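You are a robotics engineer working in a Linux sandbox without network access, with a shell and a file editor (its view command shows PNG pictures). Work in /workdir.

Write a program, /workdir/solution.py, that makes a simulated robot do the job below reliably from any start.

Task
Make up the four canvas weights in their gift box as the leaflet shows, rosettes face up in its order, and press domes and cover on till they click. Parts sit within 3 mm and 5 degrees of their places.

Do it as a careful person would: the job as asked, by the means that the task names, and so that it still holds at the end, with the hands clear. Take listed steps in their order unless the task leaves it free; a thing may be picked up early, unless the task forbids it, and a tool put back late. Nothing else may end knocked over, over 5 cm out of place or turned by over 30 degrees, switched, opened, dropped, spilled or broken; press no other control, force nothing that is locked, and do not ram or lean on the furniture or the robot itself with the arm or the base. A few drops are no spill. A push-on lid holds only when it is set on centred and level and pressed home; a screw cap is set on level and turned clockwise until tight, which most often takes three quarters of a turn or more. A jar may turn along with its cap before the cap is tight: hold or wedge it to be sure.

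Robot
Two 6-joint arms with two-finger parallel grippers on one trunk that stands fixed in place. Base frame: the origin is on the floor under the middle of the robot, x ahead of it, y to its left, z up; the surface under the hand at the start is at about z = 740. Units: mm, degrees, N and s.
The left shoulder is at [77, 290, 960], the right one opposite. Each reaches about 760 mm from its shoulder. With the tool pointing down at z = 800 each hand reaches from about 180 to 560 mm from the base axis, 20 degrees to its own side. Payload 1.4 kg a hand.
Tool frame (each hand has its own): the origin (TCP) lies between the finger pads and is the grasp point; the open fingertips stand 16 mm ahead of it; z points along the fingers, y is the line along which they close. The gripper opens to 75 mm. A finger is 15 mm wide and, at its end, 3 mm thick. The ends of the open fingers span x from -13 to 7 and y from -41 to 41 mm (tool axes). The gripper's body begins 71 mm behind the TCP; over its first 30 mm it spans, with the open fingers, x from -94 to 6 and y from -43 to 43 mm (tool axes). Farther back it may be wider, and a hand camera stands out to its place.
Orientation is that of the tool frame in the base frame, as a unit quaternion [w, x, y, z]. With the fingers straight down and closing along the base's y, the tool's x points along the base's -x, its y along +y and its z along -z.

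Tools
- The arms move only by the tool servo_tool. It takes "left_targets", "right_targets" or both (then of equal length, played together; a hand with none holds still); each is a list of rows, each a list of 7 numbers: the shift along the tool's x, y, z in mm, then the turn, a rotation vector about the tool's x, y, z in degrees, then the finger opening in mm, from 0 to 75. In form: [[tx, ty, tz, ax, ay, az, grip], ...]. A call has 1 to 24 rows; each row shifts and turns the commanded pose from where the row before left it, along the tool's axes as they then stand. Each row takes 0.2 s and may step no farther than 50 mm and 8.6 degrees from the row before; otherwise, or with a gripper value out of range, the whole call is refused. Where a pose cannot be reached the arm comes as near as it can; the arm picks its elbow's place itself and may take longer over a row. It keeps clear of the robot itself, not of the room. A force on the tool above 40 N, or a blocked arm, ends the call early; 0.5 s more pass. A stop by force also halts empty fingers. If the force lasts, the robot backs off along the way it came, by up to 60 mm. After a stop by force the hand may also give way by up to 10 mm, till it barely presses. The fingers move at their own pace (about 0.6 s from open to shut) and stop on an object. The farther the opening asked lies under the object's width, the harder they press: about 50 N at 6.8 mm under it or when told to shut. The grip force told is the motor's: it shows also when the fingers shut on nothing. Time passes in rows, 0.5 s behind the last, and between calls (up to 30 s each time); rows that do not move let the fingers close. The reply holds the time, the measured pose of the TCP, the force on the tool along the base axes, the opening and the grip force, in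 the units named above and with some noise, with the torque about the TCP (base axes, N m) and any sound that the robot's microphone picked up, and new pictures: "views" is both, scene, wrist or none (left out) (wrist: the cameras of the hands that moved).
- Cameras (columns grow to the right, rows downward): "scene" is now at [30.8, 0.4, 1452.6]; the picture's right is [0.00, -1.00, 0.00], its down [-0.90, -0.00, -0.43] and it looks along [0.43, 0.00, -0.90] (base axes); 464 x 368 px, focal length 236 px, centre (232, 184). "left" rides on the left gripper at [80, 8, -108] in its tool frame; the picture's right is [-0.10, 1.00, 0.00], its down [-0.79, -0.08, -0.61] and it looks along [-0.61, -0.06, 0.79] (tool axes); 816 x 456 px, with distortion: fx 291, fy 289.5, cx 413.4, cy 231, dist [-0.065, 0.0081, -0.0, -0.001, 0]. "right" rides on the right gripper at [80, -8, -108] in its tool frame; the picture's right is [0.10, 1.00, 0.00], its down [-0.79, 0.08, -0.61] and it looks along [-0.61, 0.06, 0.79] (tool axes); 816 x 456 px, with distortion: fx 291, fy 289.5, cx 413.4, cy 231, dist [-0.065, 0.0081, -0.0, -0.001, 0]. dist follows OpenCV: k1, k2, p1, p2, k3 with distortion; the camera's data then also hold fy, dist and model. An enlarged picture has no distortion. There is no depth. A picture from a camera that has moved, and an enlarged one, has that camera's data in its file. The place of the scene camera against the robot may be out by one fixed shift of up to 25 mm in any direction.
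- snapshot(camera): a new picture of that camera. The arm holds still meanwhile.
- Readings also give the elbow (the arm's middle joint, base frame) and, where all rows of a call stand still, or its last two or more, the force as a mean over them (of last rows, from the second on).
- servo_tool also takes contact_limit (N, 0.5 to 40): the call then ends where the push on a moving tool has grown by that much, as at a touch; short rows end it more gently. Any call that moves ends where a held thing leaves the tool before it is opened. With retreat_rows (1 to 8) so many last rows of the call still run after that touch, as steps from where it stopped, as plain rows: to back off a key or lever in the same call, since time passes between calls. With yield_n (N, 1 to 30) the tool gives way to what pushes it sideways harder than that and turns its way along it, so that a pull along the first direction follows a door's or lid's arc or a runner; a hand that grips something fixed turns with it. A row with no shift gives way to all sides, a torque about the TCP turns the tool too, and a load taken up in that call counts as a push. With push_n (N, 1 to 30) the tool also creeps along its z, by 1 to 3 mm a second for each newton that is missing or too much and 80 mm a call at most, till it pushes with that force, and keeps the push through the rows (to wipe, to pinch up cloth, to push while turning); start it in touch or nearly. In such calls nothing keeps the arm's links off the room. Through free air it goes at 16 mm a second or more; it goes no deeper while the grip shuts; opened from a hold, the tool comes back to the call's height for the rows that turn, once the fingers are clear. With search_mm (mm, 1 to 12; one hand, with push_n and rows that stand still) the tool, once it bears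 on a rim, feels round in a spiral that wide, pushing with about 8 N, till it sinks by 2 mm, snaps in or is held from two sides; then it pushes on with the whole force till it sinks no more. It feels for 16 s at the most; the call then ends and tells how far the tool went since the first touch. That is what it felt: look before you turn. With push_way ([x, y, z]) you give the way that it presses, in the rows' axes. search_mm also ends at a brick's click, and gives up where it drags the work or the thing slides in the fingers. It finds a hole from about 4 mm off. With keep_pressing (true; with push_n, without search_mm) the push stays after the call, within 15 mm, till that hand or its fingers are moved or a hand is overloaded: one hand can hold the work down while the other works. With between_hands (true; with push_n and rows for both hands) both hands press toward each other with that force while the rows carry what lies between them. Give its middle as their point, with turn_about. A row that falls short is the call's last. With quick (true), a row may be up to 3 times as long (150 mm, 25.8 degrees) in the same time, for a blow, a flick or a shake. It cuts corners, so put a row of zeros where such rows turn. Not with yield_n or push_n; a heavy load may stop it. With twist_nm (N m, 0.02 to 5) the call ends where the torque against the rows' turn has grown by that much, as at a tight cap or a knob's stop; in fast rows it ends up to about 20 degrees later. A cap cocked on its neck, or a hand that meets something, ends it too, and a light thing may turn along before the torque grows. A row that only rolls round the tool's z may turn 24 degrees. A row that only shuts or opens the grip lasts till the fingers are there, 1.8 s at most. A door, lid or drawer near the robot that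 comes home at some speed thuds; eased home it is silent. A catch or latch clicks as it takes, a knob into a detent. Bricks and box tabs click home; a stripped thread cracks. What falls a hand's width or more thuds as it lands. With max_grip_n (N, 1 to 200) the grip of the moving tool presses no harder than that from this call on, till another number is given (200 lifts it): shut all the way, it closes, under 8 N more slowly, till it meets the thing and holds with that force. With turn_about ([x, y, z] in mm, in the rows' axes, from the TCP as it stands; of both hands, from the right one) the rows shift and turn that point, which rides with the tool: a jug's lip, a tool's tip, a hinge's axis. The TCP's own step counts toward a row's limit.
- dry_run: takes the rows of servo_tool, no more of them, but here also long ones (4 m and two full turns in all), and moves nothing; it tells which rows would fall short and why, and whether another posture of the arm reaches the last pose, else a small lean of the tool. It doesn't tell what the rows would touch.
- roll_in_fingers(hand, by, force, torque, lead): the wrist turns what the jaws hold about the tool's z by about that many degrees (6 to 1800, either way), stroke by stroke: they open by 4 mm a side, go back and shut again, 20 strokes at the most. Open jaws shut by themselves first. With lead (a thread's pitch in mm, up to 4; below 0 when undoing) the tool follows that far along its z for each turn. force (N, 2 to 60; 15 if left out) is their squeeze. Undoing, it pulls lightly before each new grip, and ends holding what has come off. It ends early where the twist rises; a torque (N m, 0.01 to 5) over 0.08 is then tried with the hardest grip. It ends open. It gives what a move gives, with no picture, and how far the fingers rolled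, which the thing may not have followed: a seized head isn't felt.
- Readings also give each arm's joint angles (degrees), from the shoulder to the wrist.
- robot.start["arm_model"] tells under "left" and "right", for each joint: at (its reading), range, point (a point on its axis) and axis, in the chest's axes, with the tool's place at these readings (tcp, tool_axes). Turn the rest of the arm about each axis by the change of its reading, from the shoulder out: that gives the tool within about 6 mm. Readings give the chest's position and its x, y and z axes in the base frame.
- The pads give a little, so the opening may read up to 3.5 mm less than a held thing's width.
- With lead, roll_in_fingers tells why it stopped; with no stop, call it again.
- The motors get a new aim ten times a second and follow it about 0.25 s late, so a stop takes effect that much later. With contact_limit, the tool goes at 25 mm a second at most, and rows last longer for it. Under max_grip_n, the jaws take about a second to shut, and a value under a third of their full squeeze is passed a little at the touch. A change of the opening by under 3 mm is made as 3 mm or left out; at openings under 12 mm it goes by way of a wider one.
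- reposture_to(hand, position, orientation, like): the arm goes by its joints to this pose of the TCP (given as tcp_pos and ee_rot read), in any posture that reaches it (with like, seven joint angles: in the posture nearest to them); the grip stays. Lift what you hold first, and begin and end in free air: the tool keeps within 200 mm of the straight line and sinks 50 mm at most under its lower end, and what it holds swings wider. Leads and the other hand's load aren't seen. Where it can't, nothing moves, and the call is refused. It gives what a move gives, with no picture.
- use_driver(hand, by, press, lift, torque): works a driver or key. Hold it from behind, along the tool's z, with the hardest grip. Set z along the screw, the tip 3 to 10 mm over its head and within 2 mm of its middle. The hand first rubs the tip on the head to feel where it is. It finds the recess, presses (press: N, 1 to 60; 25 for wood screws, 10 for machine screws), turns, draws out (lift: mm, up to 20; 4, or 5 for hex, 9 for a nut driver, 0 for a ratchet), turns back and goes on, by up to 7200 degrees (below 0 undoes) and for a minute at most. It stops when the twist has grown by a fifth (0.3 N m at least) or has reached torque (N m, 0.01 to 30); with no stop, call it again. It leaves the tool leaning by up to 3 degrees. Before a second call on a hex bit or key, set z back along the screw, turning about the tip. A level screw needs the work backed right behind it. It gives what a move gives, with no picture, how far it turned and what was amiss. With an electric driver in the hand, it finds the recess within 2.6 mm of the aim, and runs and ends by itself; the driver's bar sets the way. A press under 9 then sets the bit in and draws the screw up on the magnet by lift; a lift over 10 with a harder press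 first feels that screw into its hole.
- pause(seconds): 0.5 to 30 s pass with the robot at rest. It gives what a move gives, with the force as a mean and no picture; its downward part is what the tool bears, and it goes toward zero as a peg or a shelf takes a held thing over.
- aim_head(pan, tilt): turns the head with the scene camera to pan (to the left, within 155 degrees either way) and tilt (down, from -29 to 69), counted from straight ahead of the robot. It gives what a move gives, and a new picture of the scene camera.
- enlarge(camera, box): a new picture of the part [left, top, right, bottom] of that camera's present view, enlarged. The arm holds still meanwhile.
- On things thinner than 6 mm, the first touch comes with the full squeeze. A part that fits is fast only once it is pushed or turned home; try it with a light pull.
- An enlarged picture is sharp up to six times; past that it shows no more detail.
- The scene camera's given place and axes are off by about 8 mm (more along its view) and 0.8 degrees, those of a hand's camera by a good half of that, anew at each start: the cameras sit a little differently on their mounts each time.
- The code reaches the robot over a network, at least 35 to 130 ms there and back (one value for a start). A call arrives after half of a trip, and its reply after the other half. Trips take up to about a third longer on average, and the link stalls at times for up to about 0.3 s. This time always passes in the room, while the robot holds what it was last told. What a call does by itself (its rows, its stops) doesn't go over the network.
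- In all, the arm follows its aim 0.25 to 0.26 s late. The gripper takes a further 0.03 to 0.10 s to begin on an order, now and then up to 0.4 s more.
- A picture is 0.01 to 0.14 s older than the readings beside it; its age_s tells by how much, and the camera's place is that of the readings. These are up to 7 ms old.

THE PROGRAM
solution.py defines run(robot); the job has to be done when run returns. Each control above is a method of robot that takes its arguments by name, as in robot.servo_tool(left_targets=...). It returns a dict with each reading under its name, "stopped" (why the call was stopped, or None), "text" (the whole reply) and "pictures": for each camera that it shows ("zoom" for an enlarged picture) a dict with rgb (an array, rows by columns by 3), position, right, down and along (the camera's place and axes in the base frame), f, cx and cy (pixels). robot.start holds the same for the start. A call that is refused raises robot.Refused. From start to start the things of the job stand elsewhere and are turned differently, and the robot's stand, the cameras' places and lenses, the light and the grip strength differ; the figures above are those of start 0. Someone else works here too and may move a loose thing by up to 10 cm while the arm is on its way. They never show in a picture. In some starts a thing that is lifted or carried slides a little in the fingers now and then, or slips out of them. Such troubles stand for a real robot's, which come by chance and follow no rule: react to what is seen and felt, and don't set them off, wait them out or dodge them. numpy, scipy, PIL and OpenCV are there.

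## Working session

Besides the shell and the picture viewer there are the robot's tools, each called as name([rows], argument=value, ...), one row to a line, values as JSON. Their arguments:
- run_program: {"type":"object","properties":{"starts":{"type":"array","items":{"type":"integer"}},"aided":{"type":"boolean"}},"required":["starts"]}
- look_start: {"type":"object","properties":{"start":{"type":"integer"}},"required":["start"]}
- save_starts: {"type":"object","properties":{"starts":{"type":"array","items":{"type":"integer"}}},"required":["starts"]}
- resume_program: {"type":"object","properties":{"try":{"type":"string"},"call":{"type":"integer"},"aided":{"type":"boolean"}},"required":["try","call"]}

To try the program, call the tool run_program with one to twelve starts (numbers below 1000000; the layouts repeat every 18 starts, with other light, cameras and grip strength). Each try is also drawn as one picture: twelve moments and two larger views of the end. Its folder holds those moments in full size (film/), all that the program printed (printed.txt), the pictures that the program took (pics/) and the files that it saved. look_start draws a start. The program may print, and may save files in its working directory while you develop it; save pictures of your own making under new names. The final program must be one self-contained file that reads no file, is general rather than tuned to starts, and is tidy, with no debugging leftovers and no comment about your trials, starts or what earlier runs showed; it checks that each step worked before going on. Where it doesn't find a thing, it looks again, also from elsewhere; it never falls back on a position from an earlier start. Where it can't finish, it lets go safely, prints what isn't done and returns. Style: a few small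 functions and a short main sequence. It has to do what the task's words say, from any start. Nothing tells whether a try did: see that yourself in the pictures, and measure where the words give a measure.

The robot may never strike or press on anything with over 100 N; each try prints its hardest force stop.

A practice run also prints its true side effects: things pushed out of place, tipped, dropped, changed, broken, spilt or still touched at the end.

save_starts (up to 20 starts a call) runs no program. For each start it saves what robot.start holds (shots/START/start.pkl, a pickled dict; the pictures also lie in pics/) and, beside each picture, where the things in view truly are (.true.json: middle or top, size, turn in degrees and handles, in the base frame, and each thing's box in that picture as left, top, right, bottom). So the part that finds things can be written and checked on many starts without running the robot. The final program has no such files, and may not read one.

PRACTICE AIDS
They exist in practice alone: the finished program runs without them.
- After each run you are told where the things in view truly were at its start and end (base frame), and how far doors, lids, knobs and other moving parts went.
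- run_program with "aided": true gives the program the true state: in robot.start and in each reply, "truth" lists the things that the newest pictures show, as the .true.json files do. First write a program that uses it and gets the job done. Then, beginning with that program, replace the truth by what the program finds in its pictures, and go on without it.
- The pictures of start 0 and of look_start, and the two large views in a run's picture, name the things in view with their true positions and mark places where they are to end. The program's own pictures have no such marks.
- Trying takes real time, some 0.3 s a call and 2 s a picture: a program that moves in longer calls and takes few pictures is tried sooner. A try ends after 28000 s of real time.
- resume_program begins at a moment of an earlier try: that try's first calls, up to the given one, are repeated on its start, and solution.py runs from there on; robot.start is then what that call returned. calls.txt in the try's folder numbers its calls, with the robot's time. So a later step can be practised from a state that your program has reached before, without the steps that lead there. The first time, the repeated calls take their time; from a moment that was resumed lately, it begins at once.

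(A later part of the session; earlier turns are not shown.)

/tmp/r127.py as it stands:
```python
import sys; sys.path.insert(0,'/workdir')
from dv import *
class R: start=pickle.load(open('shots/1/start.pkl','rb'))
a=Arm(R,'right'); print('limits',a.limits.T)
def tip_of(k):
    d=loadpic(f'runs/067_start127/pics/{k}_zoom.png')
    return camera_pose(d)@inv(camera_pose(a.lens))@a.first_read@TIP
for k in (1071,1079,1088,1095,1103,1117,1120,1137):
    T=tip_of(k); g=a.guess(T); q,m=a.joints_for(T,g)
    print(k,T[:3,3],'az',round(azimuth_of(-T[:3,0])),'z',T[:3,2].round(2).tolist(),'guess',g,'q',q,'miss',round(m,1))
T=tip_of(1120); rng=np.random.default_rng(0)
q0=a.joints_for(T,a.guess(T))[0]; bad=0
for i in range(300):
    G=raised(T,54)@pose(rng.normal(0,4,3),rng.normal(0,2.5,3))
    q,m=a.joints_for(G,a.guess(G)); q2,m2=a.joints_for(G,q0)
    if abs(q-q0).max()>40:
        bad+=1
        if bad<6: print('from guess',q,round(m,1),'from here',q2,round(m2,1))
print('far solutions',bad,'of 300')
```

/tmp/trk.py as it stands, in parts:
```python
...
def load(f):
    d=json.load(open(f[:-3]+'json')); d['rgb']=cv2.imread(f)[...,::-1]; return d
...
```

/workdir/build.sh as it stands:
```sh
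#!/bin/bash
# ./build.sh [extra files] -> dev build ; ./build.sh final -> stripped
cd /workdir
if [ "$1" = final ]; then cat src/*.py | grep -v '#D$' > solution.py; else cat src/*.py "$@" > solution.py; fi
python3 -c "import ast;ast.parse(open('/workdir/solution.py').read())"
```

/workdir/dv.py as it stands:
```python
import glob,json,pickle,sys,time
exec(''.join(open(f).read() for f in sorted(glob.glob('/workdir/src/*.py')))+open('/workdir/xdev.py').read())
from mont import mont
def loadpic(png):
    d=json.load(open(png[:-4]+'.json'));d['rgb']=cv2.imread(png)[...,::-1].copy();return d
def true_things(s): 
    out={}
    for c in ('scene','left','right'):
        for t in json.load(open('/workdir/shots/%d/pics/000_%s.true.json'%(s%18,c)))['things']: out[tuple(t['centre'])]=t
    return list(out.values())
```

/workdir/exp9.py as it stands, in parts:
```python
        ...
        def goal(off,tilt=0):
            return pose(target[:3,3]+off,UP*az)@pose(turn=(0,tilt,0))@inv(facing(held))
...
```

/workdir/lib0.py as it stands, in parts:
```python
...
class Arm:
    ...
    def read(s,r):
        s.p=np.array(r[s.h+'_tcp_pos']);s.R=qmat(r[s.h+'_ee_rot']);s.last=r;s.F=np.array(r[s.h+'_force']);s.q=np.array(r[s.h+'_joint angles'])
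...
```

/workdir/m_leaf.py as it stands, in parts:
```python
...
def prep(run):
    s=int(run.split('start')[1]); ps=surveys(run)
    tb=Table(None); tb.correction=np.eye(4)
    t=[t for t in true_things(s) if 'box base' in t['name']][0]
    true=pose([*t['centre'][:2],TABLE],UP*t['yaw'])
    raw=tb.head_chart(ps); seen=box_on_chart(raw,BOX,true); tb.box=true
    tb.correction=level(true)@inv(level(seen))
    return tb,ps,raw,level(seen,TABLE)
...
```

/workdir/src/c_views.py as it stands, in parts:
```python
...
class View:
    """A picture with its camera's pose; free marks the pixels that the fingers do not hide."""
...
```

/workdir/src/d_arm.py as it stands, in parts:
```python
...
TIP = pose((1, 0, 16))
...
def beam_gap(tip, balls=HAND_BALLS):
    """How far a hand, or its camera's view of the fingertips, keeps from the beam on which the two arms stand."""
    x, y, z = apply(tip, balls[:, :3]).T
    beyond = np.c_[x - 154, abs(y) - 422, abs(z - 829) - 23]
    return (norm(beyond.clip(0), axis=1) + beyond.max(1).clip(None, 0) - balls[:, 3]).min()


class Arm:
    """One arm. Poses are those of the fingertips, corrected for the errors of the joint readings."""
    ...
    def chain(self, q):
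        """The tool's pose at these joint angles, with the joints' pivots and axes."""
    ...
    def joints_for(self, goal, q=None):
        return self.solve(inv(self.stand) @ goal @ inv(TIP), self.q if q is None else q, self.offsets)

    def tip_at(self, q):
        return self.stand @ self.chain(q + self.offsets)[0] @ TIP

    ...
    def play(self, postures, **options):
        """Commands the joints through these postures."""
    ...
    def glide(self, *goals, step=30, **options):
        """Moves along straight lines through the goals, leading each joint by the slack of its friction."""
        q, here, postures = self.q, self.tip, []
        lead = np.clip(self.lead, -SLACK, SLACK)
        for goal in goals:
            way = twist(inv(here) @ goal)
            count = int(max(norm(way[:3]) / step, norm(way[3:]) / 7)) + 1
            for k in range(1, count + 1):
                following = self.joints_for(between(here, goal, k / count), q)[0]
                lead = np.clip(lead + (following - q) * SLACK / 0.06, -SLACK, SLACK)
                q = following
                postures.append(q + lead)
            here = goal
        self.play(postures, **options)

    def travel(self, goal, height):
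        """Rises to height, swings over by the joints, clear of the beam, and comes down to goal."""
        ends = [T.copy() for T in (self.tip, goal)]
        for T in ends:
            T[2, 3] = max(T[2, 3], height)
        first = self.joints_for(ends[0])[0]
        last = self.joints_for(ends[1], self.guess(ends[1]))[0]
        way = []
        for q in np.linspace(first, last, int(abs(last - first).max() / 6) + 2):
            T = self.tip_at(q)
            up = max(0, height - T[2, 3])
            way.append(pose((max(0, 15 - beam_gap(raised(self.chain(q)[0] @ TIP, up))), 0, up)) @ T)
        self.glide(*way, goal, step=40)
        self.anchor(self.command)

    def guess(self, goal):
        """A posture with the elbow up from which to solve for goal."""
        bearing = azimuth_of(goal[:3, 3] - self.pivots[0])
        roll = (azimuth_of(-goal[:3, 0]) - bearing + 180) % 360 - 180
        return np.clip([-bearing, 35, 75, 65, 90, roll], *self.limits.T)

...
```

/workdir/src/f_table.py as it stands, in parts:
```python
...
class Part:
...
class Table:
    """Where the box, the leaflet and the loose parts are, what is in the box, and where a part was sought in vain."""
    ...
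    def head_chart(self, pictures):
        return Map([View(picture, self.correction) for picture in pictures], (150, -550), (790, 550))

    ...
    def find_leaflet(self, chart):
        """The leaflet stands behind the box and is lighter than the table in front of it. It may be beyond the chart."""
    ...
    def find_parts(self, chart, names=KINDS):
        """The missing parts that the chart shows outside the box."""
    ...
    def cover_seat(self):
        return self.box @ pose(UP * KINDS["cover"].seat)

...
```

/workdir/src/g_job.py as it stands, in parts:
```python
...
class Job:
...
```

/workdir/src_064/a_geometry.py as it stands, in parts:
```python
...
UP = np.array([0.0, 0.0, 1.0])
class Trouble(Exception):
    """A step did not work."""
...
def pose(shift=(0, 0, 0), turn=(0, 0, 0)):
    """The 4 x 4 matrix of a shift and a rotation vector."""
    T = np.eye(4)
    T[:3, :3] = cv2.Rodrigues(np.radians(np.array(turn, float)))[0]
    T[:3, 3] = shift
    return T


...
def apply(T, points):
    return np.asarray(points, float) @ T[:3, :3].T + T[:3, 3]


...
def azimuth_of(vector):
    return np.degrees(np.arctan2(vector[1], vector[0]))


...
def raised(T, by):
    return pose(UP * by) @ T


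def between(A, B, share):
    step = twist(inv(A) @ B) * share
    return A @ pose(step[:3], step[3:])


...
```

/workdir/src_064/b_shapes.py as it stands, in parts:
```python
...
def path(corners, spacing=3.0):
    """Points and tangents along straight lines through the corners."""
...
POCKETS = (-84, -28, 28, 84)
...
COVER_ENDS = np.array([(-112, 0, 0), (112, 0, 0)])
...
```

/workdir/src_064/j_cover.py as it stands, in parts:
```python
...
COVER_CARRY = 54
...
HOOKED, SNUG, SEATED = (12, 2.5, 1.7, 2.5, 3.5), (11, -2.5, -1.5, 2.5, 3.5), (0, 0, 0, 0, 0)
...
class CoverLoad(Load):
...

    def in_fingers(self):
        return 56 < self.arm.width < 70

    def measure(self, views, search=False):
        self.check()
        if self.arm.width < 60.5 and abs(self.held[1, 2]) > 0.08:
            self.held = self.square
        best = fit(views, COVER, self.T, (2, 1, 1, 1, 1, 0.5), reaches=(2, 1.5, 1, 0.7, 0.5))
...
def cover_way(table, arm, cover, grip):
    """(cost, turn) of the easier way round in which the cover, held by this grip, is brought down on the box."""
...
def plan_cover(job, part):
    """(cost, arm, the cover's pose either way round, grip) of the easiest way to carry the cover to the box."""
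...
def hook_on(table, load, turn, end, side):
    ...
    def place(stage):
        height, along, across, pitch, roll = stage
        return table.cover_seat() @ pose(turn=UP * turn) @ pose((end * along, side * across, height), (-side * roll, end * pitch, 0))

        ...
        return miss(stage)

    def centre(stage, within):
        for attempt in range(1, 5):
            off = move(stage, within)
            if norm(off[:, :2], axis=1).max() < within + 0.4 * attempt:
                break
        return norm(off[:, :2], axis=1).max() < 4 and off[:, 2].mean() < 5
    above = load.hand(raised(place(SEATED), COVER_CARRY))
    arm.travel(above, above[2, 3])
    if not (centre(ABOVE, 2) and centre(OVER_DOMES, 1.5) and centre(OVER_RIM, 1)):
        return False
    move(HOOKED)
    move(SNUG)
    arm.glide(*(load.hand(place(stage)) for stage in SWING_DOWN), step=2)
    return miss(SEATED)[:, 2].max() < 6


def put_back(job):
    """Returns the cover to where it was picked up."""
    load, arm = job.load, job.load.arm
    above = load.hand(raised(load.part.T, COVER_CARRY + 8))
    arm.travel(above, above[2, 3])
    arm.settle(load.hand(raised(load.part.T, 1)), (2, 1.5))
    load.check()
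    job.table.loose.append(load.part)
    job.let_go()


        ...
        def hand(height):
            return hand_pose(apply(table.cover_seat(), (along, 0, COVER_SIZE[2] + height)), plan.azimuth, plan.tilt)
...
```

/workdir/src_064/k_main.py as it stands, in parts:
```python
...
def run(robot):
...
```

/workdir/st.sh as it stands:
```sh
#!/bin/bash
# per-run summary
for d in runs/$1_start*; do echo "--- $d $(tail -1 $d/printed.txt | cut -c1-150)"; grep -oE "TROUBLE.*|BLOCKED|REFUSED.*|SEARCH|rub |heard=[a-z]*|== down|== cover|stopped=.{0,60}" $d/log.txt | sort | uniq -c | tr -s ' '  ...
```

View /tmp/abc.jpg

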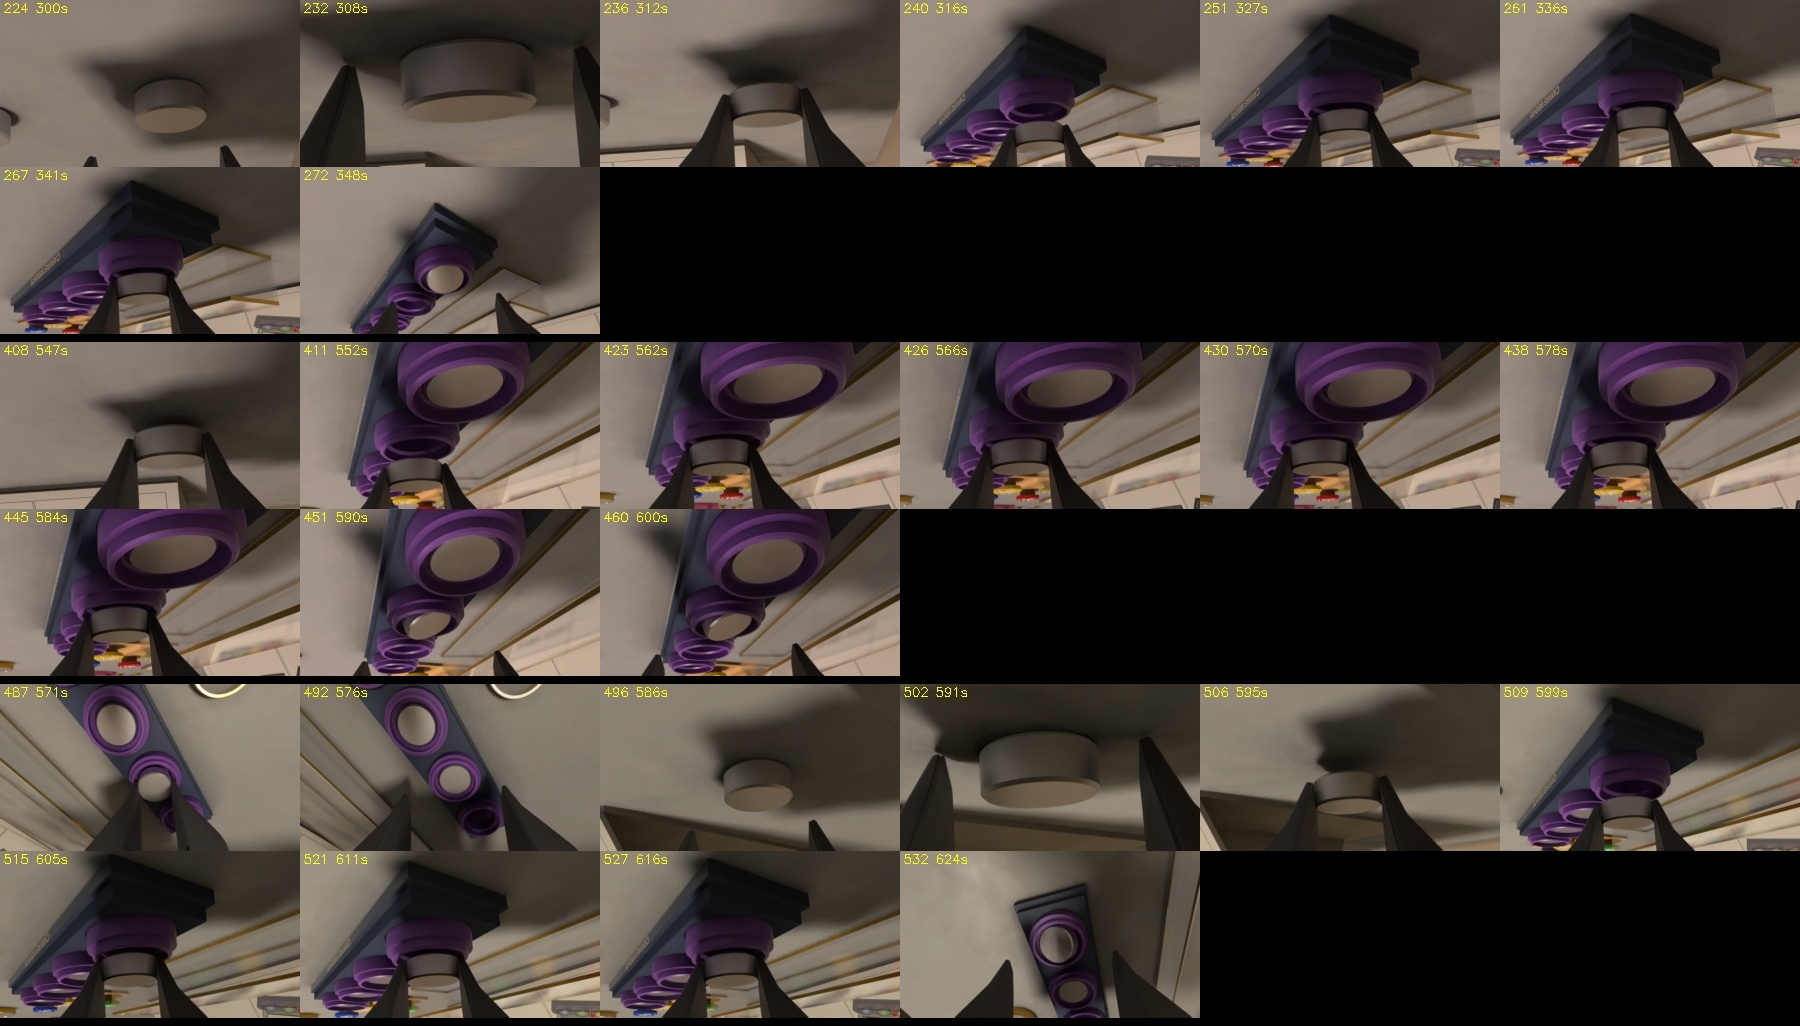

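```bash
cd /workdir && cp -r src src_067 && cat > m_cplan2.py <<'EOF'
from m_leaf import *
cv2.setNumThreads(1)
def plan(run):
    s=int(run.split('start')[1]); cache=f'tmp/cov{s}.pkl'
    if not os.path.exists(cache):
        tb,ps,raw,seen=prep(run); ch=tb.head_chart(ps); tb.find_leaflet(ch)
        pickle.dump((tb.box,tb.leaflet,tb.find_parts(ch,['cover'])[0].T),open(cache,'wb'))
    tb=Table(None); tb.box,tb.leaflet,T=pickle.load(open(cache,'rb'))
    class R: start=pickle.load(open(f'shots/{s%18}/start.pkl','rb'))
    tb.head=View(R.start['pictures']['scene'])
    job=Job.__new__(Job); job.arms=[Arm(R,'left'),Arm(R,'right')]; job.table=tb
    for x in POCKETS: tb.placed.append(Part('dome',pose((x,0,26))))
    part=Part('cover',T); tb.loose=[part]
    cost,arm,T,grip=plan_cover(job,part)
    if arm is None: return s%18,'none'
    c,turn=cover_way(tb,arm,T,grip); G=tb.cover_seat()@pose(turn=UP*turn)
    q0,q1=[arm.joints_for(X@grip,arm.guess(X@grip))[0] for X in (T,G)]
    side=np.degrees(np.arcsin(grip[2,1])); tilt=np.degrees(np.arcsin(grip[2,0]))
    return s%18,arm.side[0],'cost %.1f along %.0f tilt %.0f side %.0f swing %.0f'%(cost,grip[0,3],tilt,side,azimuth_of((inv(T)@G)[:3,0])),'q',q0.round().astype(int).tolist(),q1.round().astype(int).tolist()
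if __name__=='__main__':
    runs=['067_start%d'%s for s in range(116,128)]+['064_start%d'%s for s in (110,111,112)]+['061_start%d'%s for s in (95,96,97)]
    for o in sorted(Pool(2).map(plan,runs)): print(*o)
EOF
python3 m_cplan2.py > /tmp/cplan_before.txt; cat /tmp/cplan_before.txt
python3 - <<'EOF'
def sub(p,old,new):
    s=open(p).read(); assert s.count(old)==1,(p,old,s.count(old)); open(p,'w').write(s.replace(old,new))
sub('src/d_arm.py','''        """A posture with the elbow up from which to solve for goal."""''','''        """A posture with the elbow up from which to solve for goal. The right arm is the left one mirrored."""''')
sub('src/d_arm.py','''np.clip([-bearing, 35, 75, 65, 90, roll], *self.limits.T)''','''np.clip([-self.sign * bearing, 35, 75, 65, 90, self.sign * roll], *self.limits.T)''')
sub('src/d_arm.py','''                following = self.joints_for(between(here, goal, k / count), q)[0]
''','''                following, miss = self.joints_for(between(here, goal, k / count), q)
''')
sub('src/d_arm.py','''            here = goal
        self.play(postures, **options)
''','''            here = goal
        if miss > 25:
            self.shunned.append(here)
            raise Trouble(f"the {self.side} arm finds no way to its goal")
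        self.play(postures, **options)
''')
s=open('src/d_arm.py').read()
old=s[s.index("    def travel(self, goal, height):"):s.index("        self.glide(*way, goal, step=40)")]
sub('src/d_arm.py',old,'''    def travel(self, goal, height, points=((0, 0, 0),)):
        """Lifts these points of the hand to height, swings over by the joints, clear of the beam, and comes down to goal."""
        def lack(T):
            return max(0, height - apply(T, points)[:, 2].min())
        first = self.joints_for(raised(self.tip, lack(self.tip)))[0]
        last = self.joints_for(raised(goal, lack(goal)), self.guess(goal))[0]
        way = []
        for q in np.linspace(first, last, int(abs(last - first).max() / 6) + 2):
            T = self.tip_at(q)
            way.append(pose((max(0, 15 - beam_gap(raised(self.chain(q)[0] @ TIP, lack(T)))), 0, lack(T))) @ T)
''')
sub('src/j_cover.py','''    def in_fingers(self):
        return 56 < self.arm.width < 70
''','''    def in_fingers(self):
        return 56 < self.arm.width < 70

    def carry(self, T):
        """Brings the cover to T without letting either of its ends hang lower on the way."""
        self.arm.travel(self.hand(T), T[2, 3], apply(self.held, COVER_ENDS))
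''')
sub('src/j_cover.py','''    above = load.hand(raised(place(SEATED), COVER_CARRY))
    arm.travel(above, above[2, 3])
''','''    load.carry(raised(place(SEATED), COVER_CARRY))
''')
sub('src/j_cover.py','''    above = load.hand(raised(load.part.T, COVER_CARRY + 8))
    arm.travel(above, above[2, 3])
''','''    load.carry(raised(load.part.T, COVER_CARRY + 8))
''')
EOF
echo AFTER; python3 m_cplan2.py | tee /tmp/cplan_after.txt; python3 /tmp/r127.py | tail -3
```

```text
0 l cost 4.7 along 0 tilt -20 side 7 swing -11 q [31, 58, 66, 39, 79, -50] [41, 33, 108, 20, 79, -50]
1 r cost 17.2 along 40 tilt -0 side 20 swing -4 q [12, 67, 51, 42, 92, 96] [17, 44, 94, 23, 95, 104]
2 r cost 6.2 along 0 tilt -30 side -7 swing 9 q [23, 62, 58, 38, 67, -59] [28, 43, 93, 24, 66, -62]
3 l cost 5.7 along 0 tilt -20 side 7 swing -12 q [25, 63, 55, 44, 78, -52] [28, 40, 96, 28, 76, -61]
4 l cost 6.6 along 0 tilt -0 side -7 swing -2 q [14, 63, 55, 55, 92, 104] [15, 44, 90, 39, 92, 103]
5 l cost 6.1 along 0 tilt -0 side 14 swing 14 q [29, 61, 61, 44, 93, -80] [41, 41, 96, 32, 98, -54]
6 l cost 5.3 along 0 tilt -20 side 7 swing 2 q [28, 62, 56, 46, 76, -61] [38, 43, 91, 28, 79, -49]
7 l cost 8.6 along 0 tilt -19 side 14 swing 1 q [25, 63, 56, 41, 75, -71] [30, 40, 98, 21, 78, -65]
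8 l cost 4.2 along 0 tilt -0 side -7 swing -8 q [4, 56, 69, 48, 91, 97] [19, 38, 100, 35, 92, 104]
9 l cost 3.9 along 0 tilt -10 side 7 swing 0 q [19, 57, 65, 47, 83, -68] [28, 40, 95, 34, 85, -59]
10 r cost 3.6 along 0 tilt -10 side -7 swing 3 q [37, 56, 67, 45, 86, -53] [44, 41, 93, 34, 87, -49]
11 r cost 4.4 along 0 tilt -10 side -7 swing 3 q [29, 63, 55, 51, 86, -55] [36, 44, 88, 36, 87, -51]
12 l cost 8.4 along 0 tilt -30 side 7 swing 45 q [24, 69, 45, 48, 65, -66] [39, 29, 119, 1, 92, -11]
13 l cost 4.2 along 0 tilt -20 side 0 swing -13 q [42, 63, 54, 46, 79, -31] [51, 44, 88, 31, 78, -35]
14 l cost 6.7 along 0 tilt -30 side 7 swing 7 q [18, 64, 55, 46, 63, -73] [29, 41, 97, 20, 69, -55]
15 l cost 5.5 along 0 tilt -20 side 7 swing -5 q [24, 63, 55, 47, 75, -63] [39, 41, 95, 27, 78, -53]
16 l cost 2.3 along 0 tilt -0 side 0 swing 4 q [34, 54, 72, 54, 90, -56] [35, 34, 107, 39, 90, -51]
17 l cost 5.8 along 0 tilt -0 side -7 swing -28 q [15, 66, 48, 58, 91, 99] [18, 34, 107, 32, 88, 74]
AFTER
0 l cost 4.7 along 0 tilt -20 side 7 swing -11 q [31, 58, 66, 39, 79, -50] [41, 33, 108, 20, 79, -50]
1 r cost 16.4 along -20 tilt -19 side -20 swing -4 q [17, 67, 50, 39, 74, -79] [23, 45, 92, 18, 78, -70]
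2 r cost 6.2 along 0 tilt -30 side -7 swing 9 q [23, 62, 58, 38, 67, -59] [28, 43, 93, 24, 66, -62]
3 l cost 5.7 along 0 tilt -20 side 7 swing -12 q [25, 63, 55, 44, 78, -52] [28, 40, 96, 28, 76, -61]
4 l cost 6.6 along 0 tilt -0 side -7 swing -2 q [14, 63, 55, 55, 92, 104] [15, 44, 90, 39, 92, 103]
5 l cost 6.1 along 0 tilt -0 side 14 swing 14 q [29, 61, 61, 44, 93, -80] [41, 41, 96, 32, 98, -54]
6 l cost 5.3 along 0 tilt -20 side 7 swing 2 q [28, 62, 56, 46, 76, -61] [38, 43, 91, 28, 79, -49]
7 l cost 8.6 along 0 tilt -19 side 14 swing 1 q [25, 63, 56, 41, 75, -71] [30, 40, 98, 21, 78, -65]
8 l cost 4.2 along 0 tilt -0 side -7 swing -8 q [4, 56, 69, 48, 91, 97] [19, 38, 100, 35, 92, 104]
9 l cost 3.9 along 0 tilt -10 side 7 swing 0 q [19, 57, 65, 47, 83, -68] [28, 40, 95, 34, 85, -59]
10 r cost 3.6 along 0 tilt -10 side -7 swing 3 q [37, 56, 67, 45, 86, -53] [44, 41, 93, 34, 87, -49]
11 r cost 4.4 along 0 tilt -10 side -7 swing 3 q [29, 63, 55, 51, 86, -55] [36, 44, 88, 36, 87, -51]
12 l cost 8.4 along 0 tilt -30 side 7 swing 45 q [24, 69, 45, 48, 65, -66] [39, 29, 119, 1, 92, -11]
13 r cost 2.0 along 0 tilt -0 side 0 swing -13 q [36, 54, 72, 54, 90, -69] [45, 38, 99, 43, 90, -47]
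14 l cost 6.7 along 0 tilt -30 side 7 swing 7 q [18, 64, 55, 46, 63, -73] [29, 41, 97, 20, 69, -55]
15 l cost 5.5 along 0 tilt -20 side 7 swing -5 q [24, 63, 55, 47, 75, -63] [39, 41, 95, 27, 78, -53]
16 l cost 2.3 along 0 tilt -0 side 0 swing 4 q [34, 54, 72, 54, 90, -56] [35, 34, 107, 39, 90, -51]
17 l cost 5.8 along 0 tilt -0 side -7 swing -28 q [15, 66, 48, 58, 91, 99] [18, 34, 107, 32, 88, 74]
1120 [ 541.3 -135.4  772. ] az -88 z [0.31, 0.04, -0.95] guess [ 18.9  35.   75.   65.   90.  106.9] q [ 14.7  44.4  91.5  26.1  92.1 102.6] miss 0.0
1137 [ 474.3 -214.4  789.9] az 134 z [0.31, 0.0, -0.95] guess [  11.6   35.    75.    65.    90.  -118. ] q [  19.6   27.1  119.2   16.7   95.9 -116.5] miss 0.0
far solutions 0 of 300
```

```bash
cd /workdir && python3 m_plan2.py > /tmp/plan_after2.txt 2>&1;  diff <(sed 's/|[0-9]*s$//' /tmp/plan_after.txt | head -18) <(sed 's/|[0-9]*s$//' /tmp/plan_after2.txt)
```

```text
2c2
<  1 box [536. -84.]| r28:4 l35:6 l41:8 r0:2 | l41:4 r28:3 l41:5 r10:2 | r35:4 r20:3 r35:4 r20:2 | l28:3 r20:3 r0:2 
---
>  1 box [536. -84.]| r28:4 l35:6 l41:8 r0:1 | l41:4 r28:3 l41:5 r0:2 | r35:4 r20:3 r35:4 r20:2 | l28:3 r20:3 r0:2 
7c7
<  6 box [430.   9.]| l0:1 l0:0 r10:1 r0:1 | l-24:4 l0:0 l28:3 r20:3 | r20:2 r0:1 r20:2 r0:1 | l0:0 l0:0 r-12:2 
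---
>  6 box [430.   9.]| l0:1 l0:0 r10:1 r0:1 | l-24:4 l0:0 l28:3 r20:3 | r20:2 r0:1 r0:2 r0:1 | l0:0 l0:0 r-12:2 
12c12
< 11 box [437. -51.]| l-24:4 l0:1 r0:0 r0:0 | l35:4 l0:1 l20:2 r0:1 | r0:2 r0:1 r0:1 r0:0 | l10:1 r0:2 r10:2 
---
> 11 box [437. -51.]| l-24:4 l0:1 r0:0 r0:0 | l35:4 l0:1 l20:2 r0:1 | r0:2 r0:1 r0:1 r0:0 | l10:1 r0:2 r0:1 
```

```bash
cd /workdir
./build.sh xdev.py
```

```text
(no output)
```

run_program(starts=[127,91,73,55,121,119])

```text
start 127: the program ran to its end; ended at 1265 s after 932 calls; force stops 0; side effects: none; picture: runs/068_start127/film.png
truly, at the start (base frame, mm): gift box base middle [536.0, -84.0, 748.0], turned -88.0 degrees; weight shell middle [557.0, 154.0, 750.0], turned 49.0 degrees; steel slug middle [658.0, 101.0, 746.0], turned -34.0 degrees; rosette disc middle [651.0, -354.0, 757.0], turned -99.0 degrees; weight shell middle [401.0, 164.0, 750.0], turned -78.0 degrees; steel slug middle [671.0, 189.0, 746.0], turned -20.0 degrees; rosette disc middle [594.0, -273.0, 757.0], turned -99.0 degrees; weight shell middle [473.0, 163.0, 750.0], turned -90.0 degrees; steel slug middle [358.0, 84.0, 746.0], turned -113.0 degrees; rosette disc middle [663.0, -285.0, 757.0], turned -99.0 degrees; weight shell middle [393.0, 13.0, 750.0], turned -68.0 degrees; steel slug middle [436.0, 102.0, 746.0], turned -95.0 degrees; rosette disc middle [582.0, -342.0, 757.0], turned -99.0 degrees; gold-rimmed dome middle [353.0, -91.0, 749.0], turned 27.0 degrees; gold-rimmed dome middle [368.0, -351.0, 749.0], turned -161.0 degrees; gold-rimmed dome middle [420.0, -227.0, 749.0], turned -160.0 degrees
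truly, at the end (base frame, mm): gift box base middle [537.0, -83.0, 748.0], turned -89.0 degrees; weight shell middle [537.0, -110.0, 760.0], turned 10.0 degrees; steel slug middle [536.0, -55.0, 760.0], turned -84.0 degrees; rosette disc middle [535.0, 1.0, 769.0], turned -32.0 degrees; weight shell middle [536.0, -54.0, 760.0], turned -75.0 degrees; steel slug middle [536.0, 0.0, 760.0], turned -55.0 degrees; rosette disc middle [537.0, -54.0, 769.0], turned -46.0 degrees; weight shell middle [535.0, 1.0, 760.0], turned -106.0 degrees; steel slug middle [539.0, -167.0, 760.0], turned -96.0 degrees; rosette disc middle [537.0, -110.0, 769.0], turned -36.0 degrees; weight shell middle [538.0, -166.0, 760.0], turned -177.0 degrees; steel slug middle [537.0, -111.0, 760.0], turned -93.0 degrees; rosette disc middle [538.0, -167.0, 769.0], turned -50.0 degrees; gold-rimmed dome middle [535.0, 1.0, 775.0], turned 33.0 degrees; gold-rimmed dome middle [537.0, -110.0, 775.0], turned 122.0 degrees; gold-rimmed dome middle [536.0, -54.0, 775.0], turned -71.0 degrees
The box is made up and closed.

start 91: the program ran to its end; ended at 1416 s after 1068 calls; force stops 0; side effects: none; picture: runs/068_start91/film.png
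truly, at the start (base frame, mm): gift box base middle [536.0, -84.0, 748.0], turned -88.0 degrees; weight shell middle [557.0, 154.0, 750.0], turned 49.0 degrees; steel slug middle [658.0, 101.0, 746.0], turned -34.0 degrees; rosette disc middle [651.0, -354.0, 757.0], turned -99.0 degrees; weight shell middle [401.0, 164.0, 750.0], turned -78.0 degrees; steel slug middle [671.0, 189.0, 746.0], turned -20.0 degrees; rosette disc middle [594.0, -273.0, 757.0], turned -99.0 degrees; weight shell middle [473.0, 163.0, 750.0], turned -90.0 degrees; steel slug middle [358.0, 84.0, 746.0], turned -113.0 degrees; rosette disc middle [663.0, -285.0, 757.0], turned -99.0 degrees; weight shell middle [393.0, 13.0, 750.0], turned -68.0 degrees; steel slug middle [436.0, 102.0, 746.0], turned -95.0 degrees; rosette disc middle [582.0, -342.0, 757.0], turned -99.0 degrees; gold-rimmed dome middle [353.0, -91.0, 749.0], turned 27.0 degrees; gold-rimmed dome middle [368.0, -351.0, 749.0], turned -161.0 degrees; gold-rimmed dome middle [420.0, -227.0, 749.0], turned -160.0 degrees
truly, at the end (base frame, mm): gift box base middle [538.0, -84.0, 748.0], turned -91.0 degrees; weight shell middle [537.0, -112.0, 760.0], turned 11.0 degrees; rosette disc middle [538.0, 0.0, 769.0], turned -33.0 degrees; weight shell middle [538.0, -56.0, 760.0], turned -80.0 degrees; rosette disc middle [537.0, -56.0, 769.0], turned -52.0 degrees; weight shell middle [539.0, 0.0, 760.0], turned -109.0 degrees; steel slug middle [536.0, -167.0, 760.0], turned -169.0 degrees; rosette disc middle [536.0, -111.0, 769.0], turned -34.0 degrees; weight shell middle [536.0, -168.0, 760.0], turned -163.0 degrees; steel slug middle [537.0, -111.0, 760.0], turned -93.0 degrees; rosette disc middle [535.0,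 -168.0, 769.0], turned -50.0 degrees; gold-rimmed dome middle [539.0, 0.0, 775.0], turned 18.0 degrees; gold-rimmed dome middle [537.0, -112.0, 775.0], turned 124.0 degrees; gold-rimmed dome middle [538.0, -56.0, 775.0], turned -70.0 degrees; gold-rimmed dome middle [536.0, -168.0, 775.0], turned -137.0 degrees; box cover middle [538.0, -84.0, 769.0], turned 89.0 degrees
The box is made up and closed.

start 73: the program ran to its end; ended at 1381 s after 1021 calls; force stops 0; side effects: none; picture: runs/068_start73/film.png
truly, at the start (base frame, mm): gift box base middle [536.0, -84.0, 748.0], turned -88.0 degrees; weight shell middle [557.0, 154.0, 750.0], turned 49.0 degrees; steel slug middle [658.0, 101.0, 746.0], turned -34.0 degrees; rosette disc middle [651.0, -354.0, 757.0], turned -99.0 degrees; weight shell middle [401.0, 164.0, 750.0], turned -78.0 degrees; steel slug middle [671.0, 189.0, 746.0], turned -20.0 degrees; rosette disc middle [594.0, -273.0, 757.0], turned -99.0 degrees; weight shell middle [473.0, 163.0, 750.0], turned -90.0 degrees; steel slug middle [358.0, 84.0, 746.0], turned -113.0 degrees; rosette disc middle [663.0, -285.0, 757.0], turned -99.0 degrees; weight shell middle [393.0, 13.0, 750.0], turned -68.0 degrees; steel slug middle [436.0, 102.0, 746.0], turned -95.0 degrees; rosette disc middle [582.0, -342.0, 757.0], turned -99.0 degrees; gold-rimmed dome middle [353.0, -91.0, 749.0], turned 27.0 degrees; gold-rimmed dome middle [368.0, -351.0, 749.0], turned -161.0 degrees; gold-rimmed dome middle [420.0, -227.0, 749.0], turned -160.0 degrees
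truly, at the end (base frame, mm): gift box base middle [534.0, -85.0, 748.0], turned -90.0 degrees; weight shell middle [534.0, -113.0, 760.0], turned 18.0 degrees; rosette disc middle [534.0, -2.0, 769.0], turned -30.0 degrees; weight shell middle [534.0, -58.0, 760.0], turned -75.0 degrees; rosette disc middle [533.0, -57.0, 769.0], turned -44.0 degrees; weight shell middle [533.0, -2.0, 760.0], turned -106.0 degrees; steel slug middle [534.0, -169.0, 760.0], turned -122.0 degrees; rosette disc middle [533.0, -114.0, 769.0], turned -35.0 degrees; weight shell middle [534.0, -169.0, 760.0], turned 125.0 degrees; steel slug middle [533.0, -113.0, 760.0], turned -90.0 degrees; rosette disc middle [533.0, -170.0, 769.0], turned -36.0 degrees; gold-rimmed dome middle [533.0, -2.0, 775.0], turned 35.0 degrees; gold-rimmed dome middle [534.0, -113.0, 775.0], turned 120.0 degrees; gold-rimmed dome middle [534.0, -58.0, 775.0], turned -70.0 degrees; gold-rimmed dome middle [534.0, -169.0, 775.0], turned -142.0 degrees; box cover middle [534.0, -85.0, 769.0], turned 90.0 degrees
The box is made up and closed.

start 55: the program ran to its end; ended at 1298 s after 935 calls; force stops 0; side effects: none; picture: runs/068_start55/film.png
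truly, at the start (base frame, mm): gift box base middle [536.0, -84.0, 748.0], turned -88.0 degrees; weight shell middle [557.0, 154.0, 750.0], turned 49.0 degrees; steel slug middle [658.0, 101.0, 746.0], turned -34.0 degrees; rosette disc middle [651.0, -354.0, 757.0], turned -99.0 degrees; weight shell middle [401.0, 164.0, 750.0], turned -78.0 degrees; steel slug middle [671.0, 189.0, 746.0], turned -20.0 degrees; rosette disc middle [594.0, -273.0, 757.0], turned -99.0 degrees; weight shell middle [473.0, 163.0, 750.0], turned -90.0 degrees; steel slug middle [358.0, 84.0, 746.0], turned -113.0 degrees; rosette disc middle [663.0, -285.0, 757.0], turned -99.0 degrees; weight shell middle [393.0, 13.0, 750.0], turned -68.0 degrees; steel slug middle [436.0, 102.0, 746.0], turned -95.0 degrees; rosette disc middle [582.0, -342.0, 757.0], turned -99.0 degrees; gold-rimmed dome middle [353.0, -91.0, 749.0], turned 27.0 degrees; gold-rimmed dome middle [368.0, -351.0, 749.0], turned -161.0 degrees; gold-rimmed dome middle [420.0, -227.0, 749.0], turned -160.0 degrees
truly, at the end (base frame, mm): gift box base middle [536.0, -83.0, 748.0], turned -89.0 degrees; weight shell middle [537.0, -111.0, 760.0], turned 9.0 degrees; rosette disc middle [533.0, 1.0, 769.0], turned -32.0 degrees; weight shell middle [535.0, -55.0, 760.0], turned -73.0 degrees; rosette disc middle [535.0, -55.0, 769.0], turned -46.0 degrees; weight shell middle [534.0, 1.0, 760.0], turned -105.0 degrees; steel slug middle [537.0, -168.0, 760.0], turned 23.0 degrees; rosette disc middle [536.0, -111.0, 769.0], turned -35.0 degrees; weight shell middle [538.0, -168.0, 760.0], turned -175.0 degrees; steel slug middle [536.0, -111.0, 760.0], turned -91.0 degrees; rosette disc middle [537.0, -168.0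, 769.0], turned -38.0 degrees; gold-rimmed dome middle [534.0, 1.0, 775.0], turned 30.0 degrees; gold-rimmed dome middle [537.0, -111.0, 775.0], turned 123.0 degrees; gold-rimmed dome middle [535.0, -55.0, 775.0], turned -55.0 degrees; gold-rimmed dome middle [538.0, -168.0, 775.0], turned -143.0 degrees; box cover middle [536.0, -83.0, 769.0], turned 91.0 degrees
The box is made up and closed.

start 121: the program ran to its end; ended at 1126 s after 831 calls; force stops 0; side effects: none; picture: runs/068_start121/film.png
truly, at the start (base frame, mm): gift box base middle [340.0, -67.0, 748.0], turned -88.0 degrees; weight shell middle [211.0, 152.0, 750.0], turned -82.0 degrees; steel slug middle [341.0, 183.0, 746.0], turned 94.0 degrees; rosette disc middle [377.0, -317.0, 757.0], turned -75.0 degrees; weight shell middle [363.0, 106.0, 750.0], turned 97.0 degrees; steel slug middle [531.0, 96.0, 746.0], turned -117.0 degrees; rosette disc middle [292.0, -267.0, 757.0], turned -75.0 degrees; weight shell middle [288.0, 104.0, 750.0], turned -18.0 degrees; steel slug middle [449.0, 217.0, 746.0], turned 141.0 degrees; rosette disc middle [359.0, -249.0, 757.0], turned -75.0 degrees; weight shell middle [248.0, 6.0, 750.0], turned 146.0 degrees; steel slug middle [435.0, 100.0, 746.0], turned 50.0 degrees; rosette disc middle [310.0, -335.0, 757.0], turned -75.0 degrees; gold-rimmed dome middle [246.0, -86.0, 749.0], turned 156.0 degrees; gold-rimmed dome middle [523.0, -277.0, 749.0], turned 71.0 degrees; gold-rimmed dome middle [204.0, -270.0, 749.0], turned -125.0 degrees
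truly, at the end (base frame, mm): gift box base middle [339.0, -68.0, 748.0], turned -88.0 degrees; weight shell middle [336.0, 17.0, 760.0], turned -111.0 degrees; steel slug middle [338.0, -39.0, 760.0], turned 34.0 degrees; rosette disc middle [336.0, 17.0, 769.0], turned -17.0 degrees; weight shell middle [338.0, -39.0, 760.0], turned 76.0 degrees; steel slug middle [340.0, -152.0, 760.0], turned -152.0 degrees; rosette disc middle [338.0, -39.0, 769.0], turned 8.0 degrees; weight shell middle [339.0, -96.0, 760.0], turned -14.0 degrees; steel slug middle [336.0, 16.0, 760.0], turned 106.0 degrees; rosette disc middle [338.0, -96.0, 769.0], turned -32.0 degrees; weight shell middle [341.0, -152.0, 760.0], turned -116.0 degrees; steel slug middle [339.0, -96.0, 760.0], turned 103.0 degrees; rosette disc middle [341.0, -152.0, 769.0], turned -4.0 degrees; gold-rimmed dome middle [336.0, 17.0, 775.0], turned 145.0 degrees; gold-rimmed dome middle [341.0, -152.0, 775.0], turned -107.0 degrees; gold-rimmed dome middle [339.0, -96.0, 775.0], turned 164.0 degrees
The box is made up and closed.

start 119: the program ran to its end; ended at 1236 s after 991 calls; force stops 0; side effects: none; picture: runs/068_start119/film.png
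truly, at the start (base frame, mm): gift box base middle [437.0, -51.0, 748.0], turned -93.0 degrees; weight shell middle [252.0, -3.0, 750.0], turned 21.0 degrees; steel slug middle [647.0, 193.0, 746.0], turned 164.0 degrees; rosette disc middle [510.0, -315.0, 757.0], turned -96.0 degrees; weight shell middle [255.0, 230.0, 750.0], turned -13.0 degrees; steel slug middle [521.0, 140.0, 746.0], turned 77.0 degrees; rosette disc middle [447.0, -238.0, 757.0], turned -96.0 degrees; weight shell middle [415.0, 118.0, 750.0], turned -171.0 degrees; steel slug middle [254.0, 114.0, 746.0], turned 110.0 degrees; rosette disc middle [517.0, -245.0, 757.0], turned -96.0 degrees; weight shell middle [336.0, -11.0, 750.0], turned 112.0 degrees; steel slug middle [398.0, 185.0, 746.0], turned -112.0 degrees; rosette disc middle [440.0, -308.0, 757.0], turned -96.0 degrees; gold-rimmed dome middle [324.0, -100.0, 749.0], turned 84.0 degrees; gold-rimmed dome middle [322.0, -202.0, 749.0], turned -174.0 degrees; gold-rimmed dome middle [546.0, -423.0, 749.0], turned -163.0 degrees
truly, at the end (base frame, mm): gift box base middle [436.0, -51.0, 748.0], turned -93.0 degrees; weight shell middle [434.0, -79.0, 760.0], turned 10.0 degrees; rosette disc middle [440.0, 32.0, 769.0], turned -159.0 degrees; weight shell middle [439.0, 33.0, 760.0], turned 59.0 degrees; steel slug middle [435.0, -79.0, 760.0], turned 60.0 degrees; rosette disc middle [437.0, -24.0, 769.0], turned -24.0 degrees; weight shell middle [437.0, -24.0, 760.0], turned -77.0 degrees; steel slug middle [432.0, -136.0, 760.0], turned 83.0 degrees; rosette disc middle [434.0, -79.0, 769.0], turned -56.0 degrees; weight shell middle [431.0, -136.0, 760.0], turned 90.0 degrees; steel slug middle [437.0, -24.0,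 760.0], turned -23.0 degrees; rosette disc middle [432.0, -135.0, 769.0], turned -41.0 degrees; gold-rimmed dome middle [439.0, 33.0, 775.0], turned -22.0 degrees; gold-rimmed dome middle [437.0, -24.0, 775.0], turned -85.0 degrees; gold-rimmed dome middle [434.0, -79.0, 775.0], turned 169.0 degrees; gold-rimmed dome middle [431.0, -136.0, 775.0], turned -47.0 degrees
The box is made up and closed.
```

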